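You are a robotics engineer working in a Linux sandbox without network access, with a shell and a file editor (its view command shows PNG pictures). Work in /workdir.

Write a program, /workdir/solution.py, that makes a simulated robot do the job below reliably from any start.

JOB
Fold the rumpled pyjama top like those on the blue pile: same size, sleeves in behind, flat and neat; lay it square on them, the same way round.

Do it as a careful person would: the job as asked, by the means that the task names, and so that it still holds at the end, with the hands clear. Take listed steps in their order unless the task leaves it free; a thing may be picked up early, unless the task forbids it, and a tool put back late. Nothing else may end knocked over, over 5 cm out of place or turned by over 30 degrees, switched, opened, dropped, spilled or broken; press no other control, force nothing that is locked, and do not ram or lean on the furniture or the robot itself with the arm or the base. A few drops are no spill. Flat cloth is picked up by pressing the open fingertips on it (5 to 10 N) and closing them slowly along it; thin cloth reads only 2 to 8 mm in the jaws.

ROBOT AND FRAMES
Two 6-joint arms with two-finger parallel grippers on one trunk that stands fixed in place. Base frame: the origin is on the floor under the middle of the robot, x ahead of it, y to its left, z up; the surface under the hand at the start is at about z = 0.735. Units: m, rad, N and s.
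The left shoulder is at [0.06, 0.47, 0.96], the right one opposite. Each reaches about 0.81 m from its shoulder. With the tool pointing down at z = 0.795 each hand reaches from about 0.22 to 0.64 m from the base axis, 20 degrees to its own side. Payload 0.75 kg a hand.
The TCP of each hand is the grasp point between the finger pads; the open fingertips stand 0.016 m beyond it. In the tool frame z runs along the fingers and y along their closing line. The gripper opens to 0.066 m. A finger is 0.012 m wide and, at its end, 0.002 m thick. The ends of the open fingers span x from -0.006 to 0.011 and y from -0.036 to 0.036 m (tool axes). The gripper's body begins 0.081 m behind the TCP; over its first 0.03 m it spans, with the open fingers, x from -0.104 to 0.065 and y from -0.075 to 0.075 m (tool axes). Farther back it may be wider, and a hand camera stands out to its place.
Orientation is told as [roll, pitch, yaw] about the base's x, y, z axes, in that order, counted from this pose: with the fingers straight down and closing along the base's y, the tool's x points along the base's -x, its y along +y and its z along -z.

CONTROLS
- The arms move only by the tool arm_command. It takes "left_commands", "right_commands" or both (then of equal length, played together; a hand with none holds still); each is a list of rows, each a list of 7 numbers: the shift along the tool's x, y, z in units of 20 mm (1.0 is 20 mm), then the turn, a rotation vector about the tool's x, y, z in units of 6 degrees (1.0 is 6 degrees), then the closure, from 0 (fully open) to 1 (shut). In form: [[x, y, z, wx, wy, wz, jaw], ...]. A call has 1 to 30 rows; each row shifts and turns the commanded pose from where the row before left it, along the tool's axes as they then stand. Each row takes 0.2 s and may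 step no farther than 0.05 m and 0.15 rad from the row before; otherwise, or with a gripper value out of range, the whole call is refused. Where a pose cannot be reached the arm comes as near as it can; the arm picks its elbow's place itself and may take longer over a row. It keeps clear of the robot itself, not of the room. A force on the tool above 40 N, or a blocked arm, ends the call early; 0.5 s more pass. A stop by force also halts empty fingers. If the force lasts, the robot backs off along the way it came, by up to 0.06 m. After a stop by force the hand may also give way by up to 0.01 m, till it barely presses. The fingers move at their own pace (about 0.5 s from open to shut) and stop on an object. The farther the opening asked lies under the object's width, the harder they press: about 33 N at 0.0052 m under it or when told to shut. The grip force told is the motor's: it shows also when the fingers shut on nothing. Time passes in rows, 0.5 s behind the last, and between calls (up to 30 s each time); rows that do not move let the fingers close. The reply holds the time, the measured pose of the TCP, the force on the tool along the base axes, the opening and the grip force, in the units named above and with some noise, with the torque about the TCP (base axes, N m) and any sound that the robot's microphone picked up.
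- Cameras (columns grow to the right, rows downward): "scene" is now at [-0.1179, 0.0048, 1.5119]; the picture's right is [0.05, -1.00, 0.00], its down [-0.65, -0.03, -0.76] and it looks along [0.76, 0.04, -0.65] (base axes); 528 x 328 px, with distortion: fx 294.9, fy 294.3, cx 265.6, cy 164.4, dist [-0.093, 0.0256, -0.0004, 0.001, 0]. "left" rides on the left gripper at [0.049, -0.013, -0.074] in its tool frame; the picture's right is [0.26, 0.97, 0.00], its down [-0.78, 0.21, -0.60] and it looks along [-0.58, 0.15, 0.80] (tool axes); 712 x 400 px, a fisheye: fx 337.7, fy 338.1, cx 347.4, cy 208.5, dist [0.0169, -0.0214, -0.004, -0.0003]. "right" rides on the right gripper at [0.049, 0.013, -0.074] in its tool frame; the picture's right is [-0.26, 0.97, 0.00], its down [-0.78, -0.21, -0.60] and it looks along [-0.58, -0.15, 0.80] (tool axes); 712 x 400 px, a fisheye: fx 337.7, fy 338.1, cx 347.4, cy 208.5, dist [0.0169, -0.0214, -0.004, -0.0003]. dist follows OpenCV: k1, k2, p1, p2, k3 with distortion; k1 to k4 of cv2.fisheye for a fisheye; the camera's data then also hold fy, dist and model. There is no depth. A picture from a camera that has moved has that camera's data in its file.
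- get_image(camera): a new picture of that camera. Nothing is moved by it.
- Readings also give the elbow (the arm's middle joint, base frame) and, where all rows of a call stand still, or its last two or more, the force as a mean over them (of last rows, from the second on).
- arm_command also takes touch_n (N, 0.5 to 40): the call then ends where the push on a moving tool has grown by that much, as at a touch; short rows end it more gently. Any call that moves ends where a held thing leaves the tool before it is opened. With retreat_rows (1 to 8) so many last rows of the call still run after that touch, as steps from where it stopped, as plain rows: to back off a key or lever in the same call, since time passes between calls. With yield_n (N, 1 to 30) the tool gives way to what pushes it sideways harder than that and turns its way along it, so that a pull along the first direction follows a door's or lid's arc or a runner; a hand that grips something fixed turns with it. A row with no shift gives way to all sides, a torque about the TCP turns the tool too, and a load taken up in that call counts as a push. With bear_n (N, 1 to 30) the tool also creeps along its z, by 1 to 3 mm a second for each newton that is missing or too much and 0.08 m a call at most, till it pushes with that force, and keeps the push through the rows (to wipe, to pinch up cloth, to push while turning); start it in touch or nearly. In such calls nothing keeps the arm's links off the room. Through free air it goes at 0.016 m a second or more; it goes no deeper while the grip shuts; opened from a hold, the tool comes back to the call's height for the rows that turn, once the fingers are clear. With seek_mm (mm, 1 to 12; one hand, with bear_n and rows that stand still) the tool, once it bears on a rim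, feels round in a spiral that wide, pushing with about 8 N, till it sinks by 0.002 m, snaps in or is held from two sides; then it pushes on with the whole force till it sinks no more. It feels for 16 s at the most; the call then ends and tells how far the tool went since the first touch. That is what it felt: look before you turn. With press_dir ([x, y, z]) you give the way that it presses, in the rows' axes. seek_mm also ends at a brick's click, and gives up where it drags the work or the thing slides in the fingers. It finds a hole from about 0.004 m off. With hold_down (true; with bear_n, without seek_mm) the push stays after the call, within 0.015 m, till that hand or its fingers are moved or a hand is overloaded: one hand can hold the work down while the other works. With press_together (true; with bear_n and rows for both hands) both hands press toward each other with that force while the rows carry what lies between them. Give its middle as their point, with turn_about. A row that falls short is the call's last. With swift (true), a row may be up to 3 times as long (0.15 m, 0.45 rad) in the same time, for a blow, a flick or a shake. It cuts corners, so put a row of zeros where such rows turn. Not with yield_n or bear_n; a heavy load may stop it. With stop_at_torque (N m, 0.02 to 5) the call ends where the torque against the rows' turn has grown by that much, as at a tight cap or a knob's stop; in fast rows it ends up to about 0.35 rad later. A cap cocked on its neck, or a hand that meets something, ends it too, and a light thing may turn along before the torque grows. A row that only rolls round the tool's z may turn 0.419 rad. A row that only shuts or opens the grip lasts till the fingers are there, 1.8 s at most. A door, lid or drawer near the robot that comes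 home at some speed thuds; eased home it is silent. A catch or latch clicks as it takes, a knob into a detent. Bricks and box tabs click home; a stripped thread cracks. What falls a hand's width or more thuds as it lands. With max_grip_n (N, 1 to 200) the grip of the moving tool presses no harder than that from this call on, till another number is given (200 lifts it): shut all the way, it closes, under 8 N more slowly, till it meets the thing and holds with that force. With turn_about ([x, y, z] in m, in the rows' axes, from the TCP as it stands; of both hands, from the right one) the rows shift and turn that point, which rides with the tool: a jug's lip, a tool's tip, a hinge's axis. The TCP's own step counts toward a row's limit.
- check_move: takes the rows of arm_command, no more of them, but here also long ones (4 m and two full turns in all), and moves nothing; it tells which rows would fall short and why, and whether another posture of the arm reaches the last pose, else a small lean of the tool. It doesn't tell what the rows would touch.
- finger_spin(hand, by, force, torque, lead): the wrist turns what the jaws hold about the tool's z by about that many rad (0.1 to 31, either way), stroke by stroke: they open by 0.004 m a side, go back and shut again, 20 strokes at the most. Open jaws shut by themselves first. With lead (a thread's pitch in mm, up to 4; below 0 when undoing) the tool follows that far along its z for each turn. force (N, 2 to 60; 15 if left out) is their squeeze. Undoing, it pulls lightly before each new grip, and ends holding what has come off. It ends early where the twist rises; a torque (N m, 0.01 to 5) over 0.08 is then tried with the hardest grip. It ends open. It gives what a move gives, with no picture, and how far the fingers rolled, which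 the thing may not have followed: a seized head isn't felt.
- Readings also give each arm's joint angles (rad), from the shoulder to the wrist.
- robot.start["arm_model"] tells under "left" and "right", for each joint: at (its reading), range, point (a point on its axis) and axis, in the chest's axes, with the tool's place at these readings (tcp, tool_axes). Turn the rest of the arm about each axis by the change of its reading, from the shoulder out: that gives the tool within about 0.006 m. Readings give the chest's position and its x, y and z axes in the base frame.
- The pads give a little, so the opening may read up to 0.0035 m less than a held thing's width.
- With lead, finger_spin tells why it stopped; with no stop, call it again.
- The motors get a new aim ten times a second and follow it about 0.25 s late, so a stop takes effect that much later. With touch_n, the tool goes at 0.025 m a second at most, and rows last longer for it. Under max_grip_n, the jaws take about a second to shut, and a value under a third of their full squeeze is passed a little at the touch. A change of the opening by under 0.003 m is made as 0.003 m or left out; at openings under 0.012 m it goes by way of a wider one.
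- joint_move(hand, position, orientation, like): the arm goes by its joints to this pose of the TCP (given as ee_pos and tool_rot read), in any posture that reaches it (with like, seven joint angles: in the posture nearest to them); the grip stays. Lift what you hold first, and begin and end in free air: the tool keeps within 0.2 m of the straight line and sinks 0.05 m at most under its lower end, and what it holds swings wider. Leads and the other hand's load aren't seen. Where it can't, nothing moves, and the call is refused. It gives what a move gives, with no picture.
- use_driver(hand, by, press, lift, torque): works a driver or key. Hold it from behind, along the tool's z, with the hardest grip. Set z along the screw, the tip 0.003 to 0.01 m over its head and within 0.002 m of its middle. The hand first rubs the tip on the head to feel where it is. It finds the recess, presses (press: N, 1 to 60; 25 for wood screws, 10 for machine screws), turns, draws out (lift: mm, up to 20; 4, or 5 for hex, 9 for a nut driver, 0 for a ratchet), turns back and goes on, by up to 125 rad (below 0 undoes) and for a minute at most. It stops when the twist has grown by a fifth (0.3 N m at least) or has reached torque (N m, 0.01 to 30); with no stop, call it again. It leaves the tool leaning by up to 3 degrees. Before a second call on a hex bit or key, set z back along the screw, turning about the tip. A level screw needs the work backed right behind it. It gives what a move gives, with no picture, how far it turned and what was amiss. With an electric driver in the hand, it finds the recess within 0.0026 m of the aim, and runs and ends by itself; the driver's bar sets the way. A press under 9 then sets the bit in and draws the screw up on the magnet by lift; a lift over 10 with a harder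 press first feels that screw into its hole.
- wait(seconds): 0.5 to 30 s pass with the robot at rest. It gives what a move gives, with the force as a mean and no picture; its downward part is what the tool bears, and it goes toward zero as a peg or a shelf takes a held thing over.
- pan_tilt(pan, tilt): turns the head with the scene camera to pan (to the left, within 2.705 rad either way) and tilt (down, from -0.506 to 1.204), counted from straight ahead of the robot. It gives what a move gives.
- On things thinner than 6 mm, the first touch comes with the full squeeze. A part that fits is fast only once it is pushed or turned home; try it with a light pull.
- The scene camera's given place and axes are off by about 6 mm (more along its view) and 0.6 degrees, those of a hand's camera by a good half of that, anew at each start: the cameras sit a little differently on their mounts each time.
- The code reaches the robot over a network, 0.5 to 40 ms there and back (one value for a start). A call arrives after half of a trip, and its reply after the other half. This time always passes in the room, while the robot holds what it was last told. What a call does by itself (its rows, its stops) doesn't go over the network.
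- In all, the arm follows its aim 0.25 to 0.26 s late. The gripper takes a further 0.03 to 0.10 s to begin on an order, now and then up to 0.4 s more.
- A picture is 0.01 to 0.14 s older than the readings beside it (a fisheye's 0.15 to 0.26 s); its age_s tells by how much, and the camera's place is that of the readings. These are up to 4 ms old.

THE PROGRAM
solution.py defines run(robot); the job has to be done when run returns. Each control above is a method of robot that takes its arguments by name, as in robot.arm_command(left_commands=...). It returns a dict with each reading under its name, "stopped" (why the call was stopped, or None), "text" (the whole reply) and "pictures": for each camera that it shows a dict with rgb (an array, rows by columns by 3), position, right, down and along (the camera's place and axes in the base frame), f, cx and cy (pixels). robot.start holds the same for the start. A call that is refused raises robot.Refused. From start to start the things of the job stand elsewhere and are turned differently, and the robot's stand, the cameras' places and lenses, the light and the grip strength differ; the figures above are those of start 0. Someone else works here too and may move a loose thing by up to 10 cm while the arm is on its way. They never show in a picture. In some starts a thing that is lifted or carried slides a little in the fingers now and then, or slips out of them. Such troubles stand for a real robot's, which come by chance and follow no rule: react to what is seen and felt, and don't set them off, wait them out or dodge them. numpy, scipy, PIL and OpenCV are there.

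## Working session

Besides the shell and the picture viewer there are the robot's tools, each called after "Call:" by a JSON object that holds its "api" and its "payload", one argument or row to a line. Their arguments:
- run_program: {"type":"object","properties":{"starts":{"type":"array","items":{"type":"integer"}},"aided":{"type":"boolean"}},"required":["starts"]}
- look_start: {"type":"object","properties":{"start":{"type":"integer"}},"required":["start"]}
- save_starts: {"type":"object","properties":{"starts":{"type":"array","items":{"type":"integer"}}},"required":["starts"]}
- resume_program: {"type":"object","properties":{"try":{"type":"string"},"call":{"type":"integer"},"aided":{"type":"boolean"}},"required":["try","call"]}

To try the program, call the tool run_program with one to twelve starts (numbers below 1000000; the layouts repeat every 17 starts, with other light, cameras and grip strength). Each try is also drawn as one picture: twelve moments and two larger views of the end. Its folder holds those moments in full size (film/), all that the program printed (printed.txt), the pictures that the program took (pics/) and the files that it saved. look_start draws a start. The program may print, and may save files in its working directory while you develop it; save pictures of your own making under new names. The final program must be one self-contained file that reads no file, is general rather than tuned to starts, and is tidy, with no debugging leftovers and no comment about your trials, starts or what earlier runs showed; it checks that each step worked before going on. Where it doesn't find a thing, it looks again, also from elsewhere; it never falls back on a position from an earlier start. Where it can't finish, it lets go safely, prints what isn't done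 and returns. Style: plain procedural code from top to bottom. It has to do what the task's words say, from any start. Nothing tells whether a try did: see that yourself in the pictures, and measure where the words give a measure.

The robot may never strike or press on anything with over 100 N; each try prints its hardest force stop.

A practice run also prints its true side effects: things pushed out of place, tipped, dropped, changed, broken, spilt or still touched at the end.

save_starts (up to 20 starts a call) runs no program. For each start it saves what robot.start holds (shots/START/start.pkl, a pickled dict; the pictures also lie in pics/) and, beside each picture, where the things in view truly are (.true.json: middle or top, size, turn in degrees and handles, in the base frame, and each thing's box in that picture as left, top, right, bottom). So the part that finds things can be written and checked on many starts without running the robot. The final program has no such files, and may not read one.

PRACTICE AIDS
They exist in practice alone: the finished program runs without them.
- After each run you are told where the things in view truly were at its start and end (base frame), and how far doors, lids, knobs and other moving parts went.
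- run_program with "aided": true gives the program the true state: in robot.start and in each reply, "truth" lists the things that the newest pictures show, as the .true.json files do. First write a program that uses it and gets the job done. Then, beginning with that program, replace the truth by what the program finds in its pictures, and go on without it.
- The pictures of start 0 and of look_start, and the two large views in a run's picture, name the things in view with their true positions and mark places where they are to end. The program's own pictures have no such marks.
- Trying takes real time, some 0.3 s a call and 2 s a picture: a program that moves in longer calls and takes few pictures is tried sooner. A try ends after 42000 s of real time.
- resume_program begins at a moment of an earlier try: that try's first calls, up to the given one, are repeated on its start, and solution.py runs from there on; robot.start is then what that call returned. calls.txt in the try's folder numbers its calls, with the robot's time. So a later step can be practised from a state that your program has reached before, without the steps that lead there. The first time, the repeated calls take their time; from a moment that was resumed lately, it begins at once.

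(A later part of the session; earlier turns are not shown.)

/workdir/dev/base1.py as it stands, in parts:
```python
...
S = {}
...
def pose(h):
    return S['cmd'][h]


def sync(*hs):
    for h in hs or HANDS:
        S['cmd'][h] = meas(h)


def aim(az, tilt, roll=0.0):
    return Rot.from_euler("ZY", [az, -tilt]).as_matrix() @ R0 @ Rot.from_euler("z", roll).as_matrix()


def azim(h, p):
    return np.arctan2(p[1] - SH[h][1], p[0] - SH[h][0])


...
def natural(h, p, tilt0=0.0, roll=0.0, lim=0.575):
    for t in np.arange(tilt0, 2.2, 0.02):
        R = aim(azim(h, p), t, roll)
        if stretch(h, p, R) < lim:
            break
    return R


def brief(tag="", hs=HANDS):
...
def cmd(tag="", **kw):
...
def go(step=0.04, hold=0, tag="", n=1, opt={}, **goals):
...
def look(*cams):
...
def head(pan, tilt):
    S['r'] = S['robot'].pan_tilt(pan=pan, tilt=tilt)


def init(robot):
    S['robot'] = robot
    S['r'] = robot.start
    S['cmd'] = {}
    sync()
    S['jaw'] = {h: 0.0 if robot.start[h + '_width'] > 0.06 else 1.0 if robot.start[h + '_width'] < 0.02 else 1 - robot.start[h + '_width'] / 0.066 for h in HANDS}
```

Call:
{"api": "resume_program", "payload": {
  "try": "005_start0",
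  "call": 38,
  "aided": true
}}

```text
start 0: the program ran to its end; ended at 48 s after 13 calls; force stops 2, the hardest at 48 N; side effects: pj top is still touched; picture: runs/006_start0/film.png
truly, at the start (base frame, m): rumpled pyjama top middle [0.494, 0.036, 0.757], its own corners (two of the hem, then the upper outer ends) [[0.439, 0.031, 0.738], [0.5, 0.04, 0.737], [0.504, -0.034, 0.736], [0.492, 0.159, 0.737]], the middle of its top edge [0.549, 0.053, 0.737], 22% lying open; folded pyjama top middle [0.391, 0.321, 0.766], turned -93.0 degrees; folded pyjama top middle [0.401, 0.321, 0.745], turned -95.0 degrees; slatted drainer middle [0.32, -0.355, 0.744], turned 0.0 degrees
truly, at the end (base frame, m): rumpled pyjama top middle [0.426, 0.014, 1.13], its own corners (two of the hem, then the upper outer ends) [[0.453, 0.019, 1.063], [0.38, 0.036, 0.915], [0.458, 0.002, 0.925], [0.442, 0.007, 1.383]], the middle of its top edge [0.485, 0.06, 1.154], 13% lying open; slatted drainer middle [0.32, -0.355, 0.744], turned 0.0 degrees; pink soap middle [0.32, -0.47, 0.747], turned 0.0 degrees
   T [[0.454, 0.017, 1.18], [0.48, 0.015, 1.182], [0.435, 0.014, 1.17], [0.499, 0.095, 0.983]] [0.504, 0.027, 1.087] 0.13 1.276
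 [30s] t=39.0 | l [0.432 0.154 1.053] e[-3.  4. -4.] F[-9.  8. -3.] w65.9 
   T [[0.454, 0.017, 1.18], [0.48, 0.015, 1.182], [0.435, 0.014, 1.17], [0.499, 0.094, 0.983]] [0.504, 0.027, 1.087] 0.13 1.276
 [17s] t=40.4 | l [0.503 0.092 0.992] e[-3.  3. -5.] F[-10.  11.   0.] w65.9 
   T [[0.455, 0.015, 1.179], [0.481, 0.011, 1.182], [0.436, 0.013, 1.17], [0.522, 0.078, 0.981]] [0.508, 0.016, 1.087] 0.13 1.276
 [15s] t=41.6 | l [0.505 0.09  0.993] e[-2.  2. -4.] F[-6.  8.  1.] w1.9 
   T [[0.454, 0.016, 1.179], [0.481, 0.012, 1.182], [0.436, 0.013, 1.17], [0.52, 0.078, 0.982]] [0.507, 0.017, 1.087] 0.13 1.276
 [26s] t=43.8 | r [ 0.415 -0.102  1.17 ] e[-5. -2. 20.] F[-13. -12. -12.] w10.9 
 [10s] t=44.9 | r [ 0.416 -0.102  1.171] e[-4. -2. 21.] F[-0.  1.  3.] w65.6 
  !! stretch left 0.623
 [18s] t=47.5 | l [0.427 0.024 1.388] e[  7.   4. -32.] F[-4.  6. -5.] w1.9 | r [ 0.301 -0.296  1.106] e[1. 4. 6.] F[8. 6. 5.] w65.6 
    ['left hand out of reach, approached as far as the arm can: row 9 (row 9: the arm is stretched; short by 0.03 m and 0.035 rad)']
   T [[0.452, 0.019, 1.062], [0.379, 0.036, 0.915], [0.458, 0.002, 0.925], [0.442, 0.007, 1.383]] [0.485, 0.06, 1.154] 0.12 1.402
total 124.0523910522461
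```

```bash
cd /workdir; ls runs; python3 dev/mont.py 6 scene,right,left
```

```text
002_start1
003_start0
004_start0
005_start0
006_start0
(1602, 984) 8
```

View /workdir/pics/a.png

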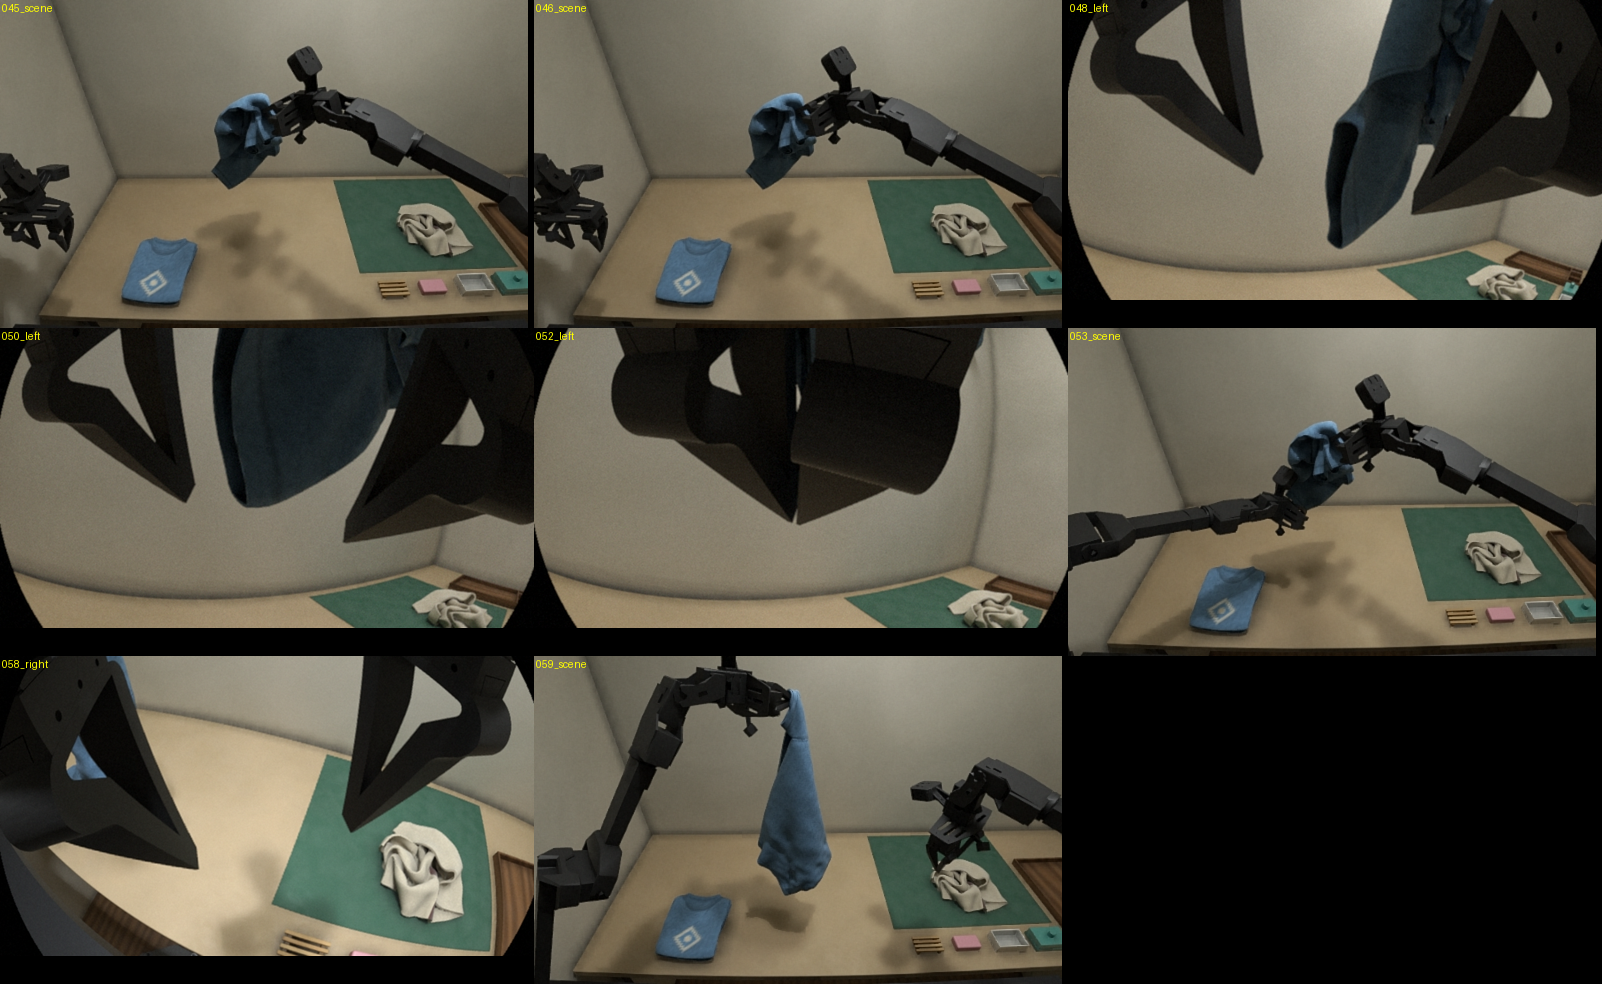

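```bash
cd /workdir; cat >> dev/base1.py <<'EOF'


def other(h):
    return 'left' if h == 'right' else 'right'


def both(x, y, z, half, tilt, az=None, **kw):
    g = {}
    for h, s in (('left', 1), ('right', -1)):
        p = np.array([x, y + s * half, z])
        g[h] = (p, aim(azim(h, p) if az is None else -s * az, tilt))
    go(**g, **kw)
EOF
cat dev/base1.py > solution.py; cat >> solution.py <<'EOF'

def regrasp(h):
    look('scene')
    c = np.array(S['T']['own_corners']); c = c[c[:,2].argmin()] + [0,0,0.02]
    R = aim(azim(h, c), 1.2)
    go(**{h: (c - R[:,2]*0.1, R, 0)}, step=0.049)
    look(h)
    go(**{h: (c + R[:,2]*0.012, R, 0)}, step=0.03)
    look(h)
    go(**{h: (c + R[:,2]*0.012, R, 1)})
    look(h, 'scene')

def run(robot):
    init(robot)
    T0 = time.time()
    regrasp('right')
    both(0.45, 0, 1.1, 0.2, 1.0, az=0.9, step=0.049)
    look('scene')
    both(0.45, 0, 1.1, 0.24, 1.0, az=0.9)
    look('scene')
    both(0.45, 0, 1.1, 0.255, 1.0, az=0.9)
    look('scene')
    print('total', time.time()-T0)
EOF
```

```text
(no output)
```

Call:
{"api": "resume_program", "payload": {
  "try": "006_start0",
  "call": 51,
  "aided": true
}}

```text
start 0: the program ran to its end; ended at 57 s after 14 calls; force stops 0; side effects: pj top is still touched; picture: runs/007_start0/film.png
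truly, at the start (base frame, m): rumpled pyjama top middle [0.494, 0.036, 0.757], its own corners (two of the hem, then the upper outer ends) [[0.439, 0.031, 0.738], [0.5, 0.04, 0.737], [0.504, -0.034, 0.736], [0.492, 0.159, 0.737]], the middle of its top edge [0.549, 0.053, 0.737], 22% lying open; folded pyjama top middle [0.391, 0.321, 0.766], turned -93.0 degrees; folded pyjama top middle [0.401, 0.321, 0.745], turned -95.0 degrees; slatted drainer middle [0.32, -0.355, 0.744], turned 0.0 degrees
truly, at the end (base frame, m): rumpled pyjama top middle [0.445, 0.172, 0.852], its own corners (two of the hem, then the upper outer ends) [[0.479, 0.182, 0.769], [0.392, 0.142, 0.737], [0.464, 0.098, 0.736], [0.467, 0.234, 1.081]], the middle of its top edge [0.481, 0.257, 0.847], 18% lying open; folded pyjama top middle [0.391, 0.321, 0.766], turned -93.0 degrees; folded pyjama top middle [0.401, 0.321, 0.745], turned -95.0 degrees; slatted drainer middle [0.32, -0.355, 0.744], turned 0.0 degrees; pink soap middle [0.32, -0.47, 0.747], turned 0.0 degrees
   T [[0.454, 0.019, 1.063], [0.381, 0.039, 0.915], [0.461, 0.003, 0.925], [0.442, 0.007, 1.383]] [0.486, 0.061, 1.155] 0.13 1.402
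 [16s] t=50.1 | r [ 0.327 -0.046  0.977] e[-4. -6.  6.] F[ 0. -3.  4.] w65.6 
   T [[0.447, 0.013, 1.062], [0.38, 0.019, 0.914], [0.454, -0.009, 0.926], [0.442, 0.007, 1.383]] [0.482, 0.057, 1.153] 0.12 1.402
 [7s] t=51.5 | r [0.382 0.044 0.934] e[-5. -4.  4.] F[-6. -9.  1.] w65.6 
   T [[0.45, 0.01, 1.063], [0.422, 0.06, 0.919], [0.46, -0.011, 0.926], [0.442, 0.007, 1.383]] [0.486, 0.055, 1.154] 0.11 1.402
 [6s] t=52.7 | r [0.382 0.045 0.933] e[-5. -3.  3.] F[ -6. -10.   2.] w0.0 
   T [[0.447, 0.008, 1.063], [0.388, 0.039, 0.913], [0.456, -0.016, 0.926], [0.442, 0.007, 1.383]] [0.483, 0.055, 1.153] 0.11 1.402
 [16s] t=55.3 | l [0.453 0.196 1.094] e[ 3. -5. -6.] F[11. -4.  3.] w1.9 | r [ 0.449 -0.2    1.089] e[ -1.   0. -11.] F[ 2.  1. -7.] w0.0 
   T [[0.479, 0.169, 0.767], [0.392, 0.141, 0.737], [0.464, 0.097, 0.736], [0.465, 0.179, 1.082]] [0.482, 0.231, 0.853] 0.17 1.108
 [5s] t=56.1 | l [0.456 0.235 1.094] e[ 6. -5. -6.] F[13. -6.  2.] w1.9 | r [ 0.452 -0.24   1.099] e[ 2. -1. -1.] F[10.  5.  2.] w0.0 
   T [[0.48, 0.18, 0.769], [0.392, 0.141, 0.737], [0.464, 0.097, 0.736], [0.467, 0.219, 1.083]] [0.482, 0.252, 0.85] 0.17 1.108
 [5s] t=56.9 | l [0.456 0.251 1.092] e[ 6. -4. -8.] F[13. -5.  2.] w1.9 | r [ 0.451 -0.256  1.099] e[ 1. -1. -1.] F[11.  5.  1.] w0.0 
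   T [[0.479, 0.182, 0.769], [0.392, 0.142, 0.737], [0.464, 0.098, 0.736], [0.467, 0.234, 1.081]] [0.481, 0.257, 0.847] 0.18 1.107
total 60.51623272895813
```

```bash
cd /workdir; tail -3 runs/006*/calls.txt; python3 dev/mont.py 7 scene,right,left
```

```text
49 47.5 s arm_command
50 47.5 s get_image
51 47.5 s get_image
(1602, 984) 9
```

View /workdir/pics/a.png

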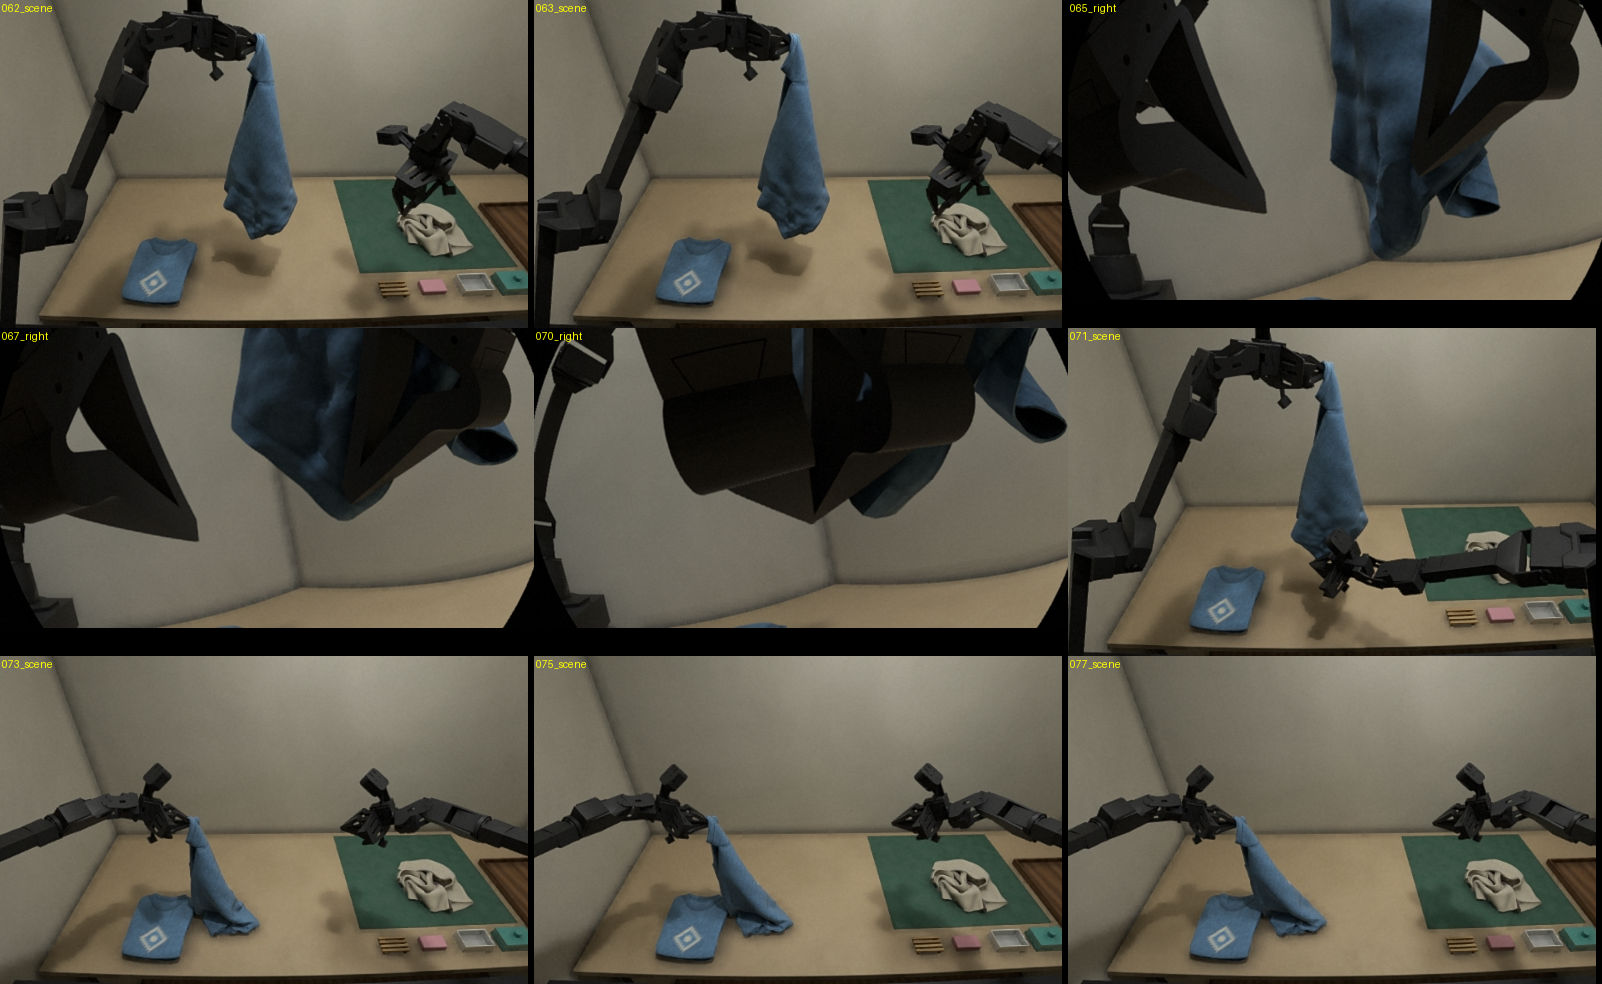

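```bash
cd /workdir; cat >> dev/base1.py <<'EOF'


def tipz(R):
    return max(-(R @ np.array([x, 0, 0.016]))[2] for x in (-0.006, 0.011))


def pinch(goals, opening=0.05, force=7, n=6, hover=0.05):
    """goals: hand -> (xy, R)"""
    j = 1 - opening / 0.066
    P = {}
    for h, (xy, R) in goals.items():
        P[h] = np.array([xy[0], xy[1], 0.735]) - R @ np.array([0.0025, 0, 0.016]) * [1, 1, 0] + [0, 0, tipz(R)]
    go(**{h: (P[h] + [0, 0, hover], goals[h][1], j) for h in goals}, step=0.049)
    go(**{h: (P[h] + [0, 0, 0.012], goals[h][1], j) for h in goals}, step=0.02)
    R = list(goals.values())[0][1]
    d = [float(v) for v in R.T @ [0, 0, -1]]
    cmd('bear', **{h + '_commands': [[0, 0, 0, 0, 0, 0, j]] * 4 for h in goals}, bear_n=force, press_dir=d)
    look(*goals)
    cmd('close', **{h + '_commands': [[0, 0, 0, 0, 0, 0, j + (1 - j) * (i + 1) / n] for i in range(n)] for h in goals}, bear_n=force, press_dir=d)
    sync(*goals)
    look(*goals)
EOF
cat dev/base1.py > solution.py; cat >> solution.py <<'EOF'

def run(robot):
    init(robot)
    T0 = time.time()
    p = [0.4, -0.08, 1.22]
    go(left=(p, aim(azim('left', p), 1.4)), step=0.049)
    p = [0.45, 0.15, 0.85]
    go(left=(p, aim(azim('left', p), 0.6)), step=0.04)
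    head(0.0, 0.85)
    look('scene')
    c = np.array(S['T']['own_corners'])
    t = c[2] + (np.array(S['T']['neck']) - c[2]) * 0.1
    pinch({'right': (t, natural('right', t + [0, 0, 0.06]))})
    go(right=(pose('right')[0] + [0, 0, 0.08], pose('right')[1]))
    look('right', 'scene')
    print('total', time.time()-T0)
EOF
```

```text
(no output)
```

Call:
{"api": "resume_program", "payload": {
  "try": "006_start0",
  "call": 51,
  "aided": true
}}

```text
start 0: the program ran to its end; ended at 67 s after 13 calls; force stops 0; side effects: pj top is still touched; picture: runs/008_start0/film.png
truly, at the start (base frame, m): rumpled pyjama top middle [0.494, 0.036, 0.757], its own corners (two of the hem, then the upper outer ends) [[0.439, 0.031, 0.738], [0.5, 0.04, 0.737], [0.504, -0.034, 0.736], [0.492, 0.159, 0.737]], the middle of its top edge [0.549, 0.053, 0.737], 22% lying open; folded pyjama top middle [0.391, 0.321, 0.766], turned -93.0 degrees; folded pyjama top middle [0.401, 0.321, 0.745], turned -95.0 degrees; slatted drainer middle [0.32, -0.355, 0.744], turned 0.0 degrees
truly, at the end (base frame, m): rumpled pyjama top middle [0.406, -0.016, 0.77], its own corners (two of the hem, then the upper outer ends) [[0.433, -0.04, 0.737], [0.355, -0.083, 0.736], [0.415, -0.156, 0.737], [0.467, 0.132, 0.839]], the middle of its top edge [0.454, 0.04, 0.737], 27% lying open; folded pyjama top middle [0.391, 0.321, 0.766], turned -93.0 degrees; folded pyjama top middle [0.401, 0.321, 0.745], turned -95.0 degrees; slatted drainer middle [0.32, -0.355, 0.744], turned 0.0 degrees; pink soap middle [0.32, -0.47, 0.747], turned 0.0 degrees
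 [13s] t=49.3 | l [ 0.399 -0.081  1.224] e[-1. -1.  4.] F[ 1. -3.  6.] w1.9 
 [20s] t=52.0 | l [0.456 0.14  0.857] e[  6. -10.   7.] F[ 2. -2.  4.] w1.9 
   T [[0.43, -0.035, 0.737], [0.355, -0.081, 0.736], [0.412, -0.135, 0.736], [0.467, 0.131, 0.839]] [0.455, 0.042, 0.737] 0.27 0.87
 [14s] t=55.4 | r [ 0.416 -0.123  0.809] e[-2. -7.  8.] F[ -8. -10.   2.] w51.8 
 [7s] t=56.3 | r [ 0.42  -0.118  0.773] e[ 2. -2. 10.] F[0. 0. 4.] w51.8 
bear [12s] t=57.9 | r [ 0.42  -0.117  0.761] e[ 2. -2. -2.] F[-2. -3.  4.] w48.6 
   T [[0.431, -0.036, 0.737], [0.355, -0.081, 0.736], [0.413, -0.136, 0.736], [0.467, 0.132, 0.839]] [0.455, 0.042, 0.737] 0.27 0.87
close [94s] t=65.5 | r [ 0.42  -0.115  0.757] e[ 1.  1. -6.] F[-6. -6. 11.] w6.7 
   T [[0.432, -0.039, 0.737], [0.355, -0.082, 0.736], [0.424, -0.145, 0.736], [0.467, 0.132, 0.839]] [0.454, 0.04, 0.737] 0.27 0.87
 [17s] t=66.9 | r [ 0.414 -0.122  0.81 ] e[ -5.  -7. -27.] F[ 4.  4. -6.] w3.8 
   T [[0.433, -0.04, 0.737], [0.355, -0.083, 0.736], [0.415, -0.156, 0.737], [0.467, 0.132, 0.839]] [0.454, 0.04, 0.737] 0.27 0.87
total 189.619220495224
```

```bash
cd /workdir; tail -1 runs/008*/calls.txt; python3 dev/mont.py 8 scene,right,left
```

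```text
64 67.0 s get_image
(1602, 656) 6
```

View /workdir/pics/a.png

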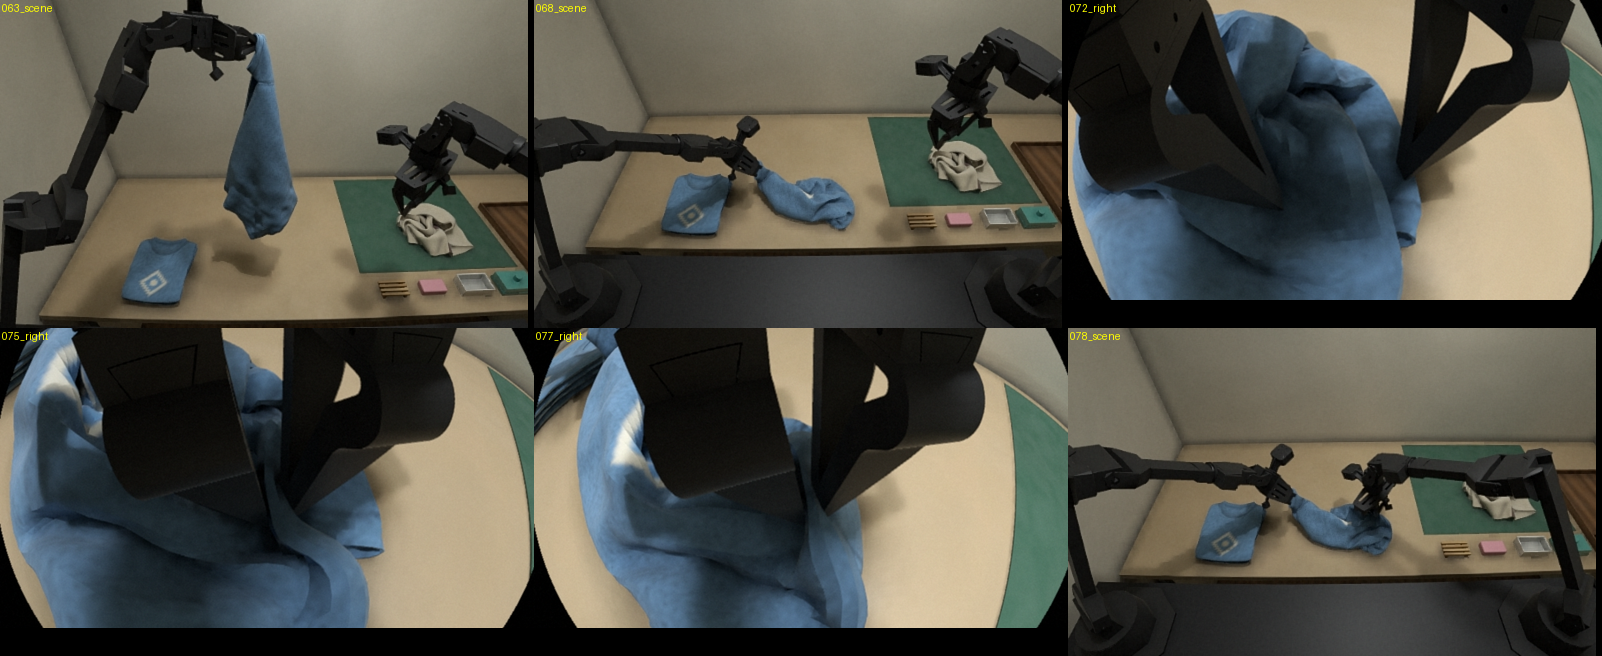

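```bash
cd /workdir; ls runs dev; cat dev/base1.py > solution.py; cat >> solution.py <<'EOF'

def run(robot):
    init(robot)
    T0 = time.time()
    print('begin', time.strftime('%X'))
    go(left=([0.25, 0.45, 1.05],), right=([0.35, -0.15, 0.85],))
    R = pose('right')[1]
    for hold in (0, 1, 3):
        for d in ([0,0,0.05],[0,0,-0.05],[0.05,0,0],[-0.05,0,0]):
            go(right=(pose('right')[0]+d, R), hold=hold, tag=f'{d} h{hold}')
    p = np.array([0.34, -0.15, 0.765])
    go(right=(p, R), hold=1)
    cmd('bear', right_commands=[[0,0,0,0,0,0,0]]*4, bear_n=7)
    cmd('bear', right_commands=[[0,0,0,0,0,0,0]]*4, bear_n=7)
    cmd('bear', right_commands=[[0.01*(-1)**i,0,0,0,0,0,(i+1)/6] for i in range(6)], bear_n=7)
    sync('right')
    go(right=(pose('right')[0]+[0,0,0.05], R), hold=0, tag='up')
    go(right=(pose('right')[0], R), hold=2, tag='stay')
    S['r'] = robot.wait(seconds=2); brief('wait')
    look('scene')
    c = np.array(S['T']['centre']); h = 'left' if c[1] > 0 else 'right'
    go(right=([0.3, -0.3, 0.95], None, 0))
    c[2] = 0.87
    R = aim(azim(h, c), 0.6)
    go(**{h: (c, R, 0)}); c[2] = 0.775
    go(**{h: (c, R, 0)})
    go(**{h: (c, R, 1)}); c[2] = 1.2
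    go(**{h: (c, aim(azim(h, c), 1.4), 1)})
    look('scene')
    print('total', time.time()-T0, time.strftime('%X'))
EOF
```

```text
dev:
base0.py
base1.py
mont.py

runs:
002_start1
003_start0
004_start0
005_start0
006_start0
007_start0
008_start0
```

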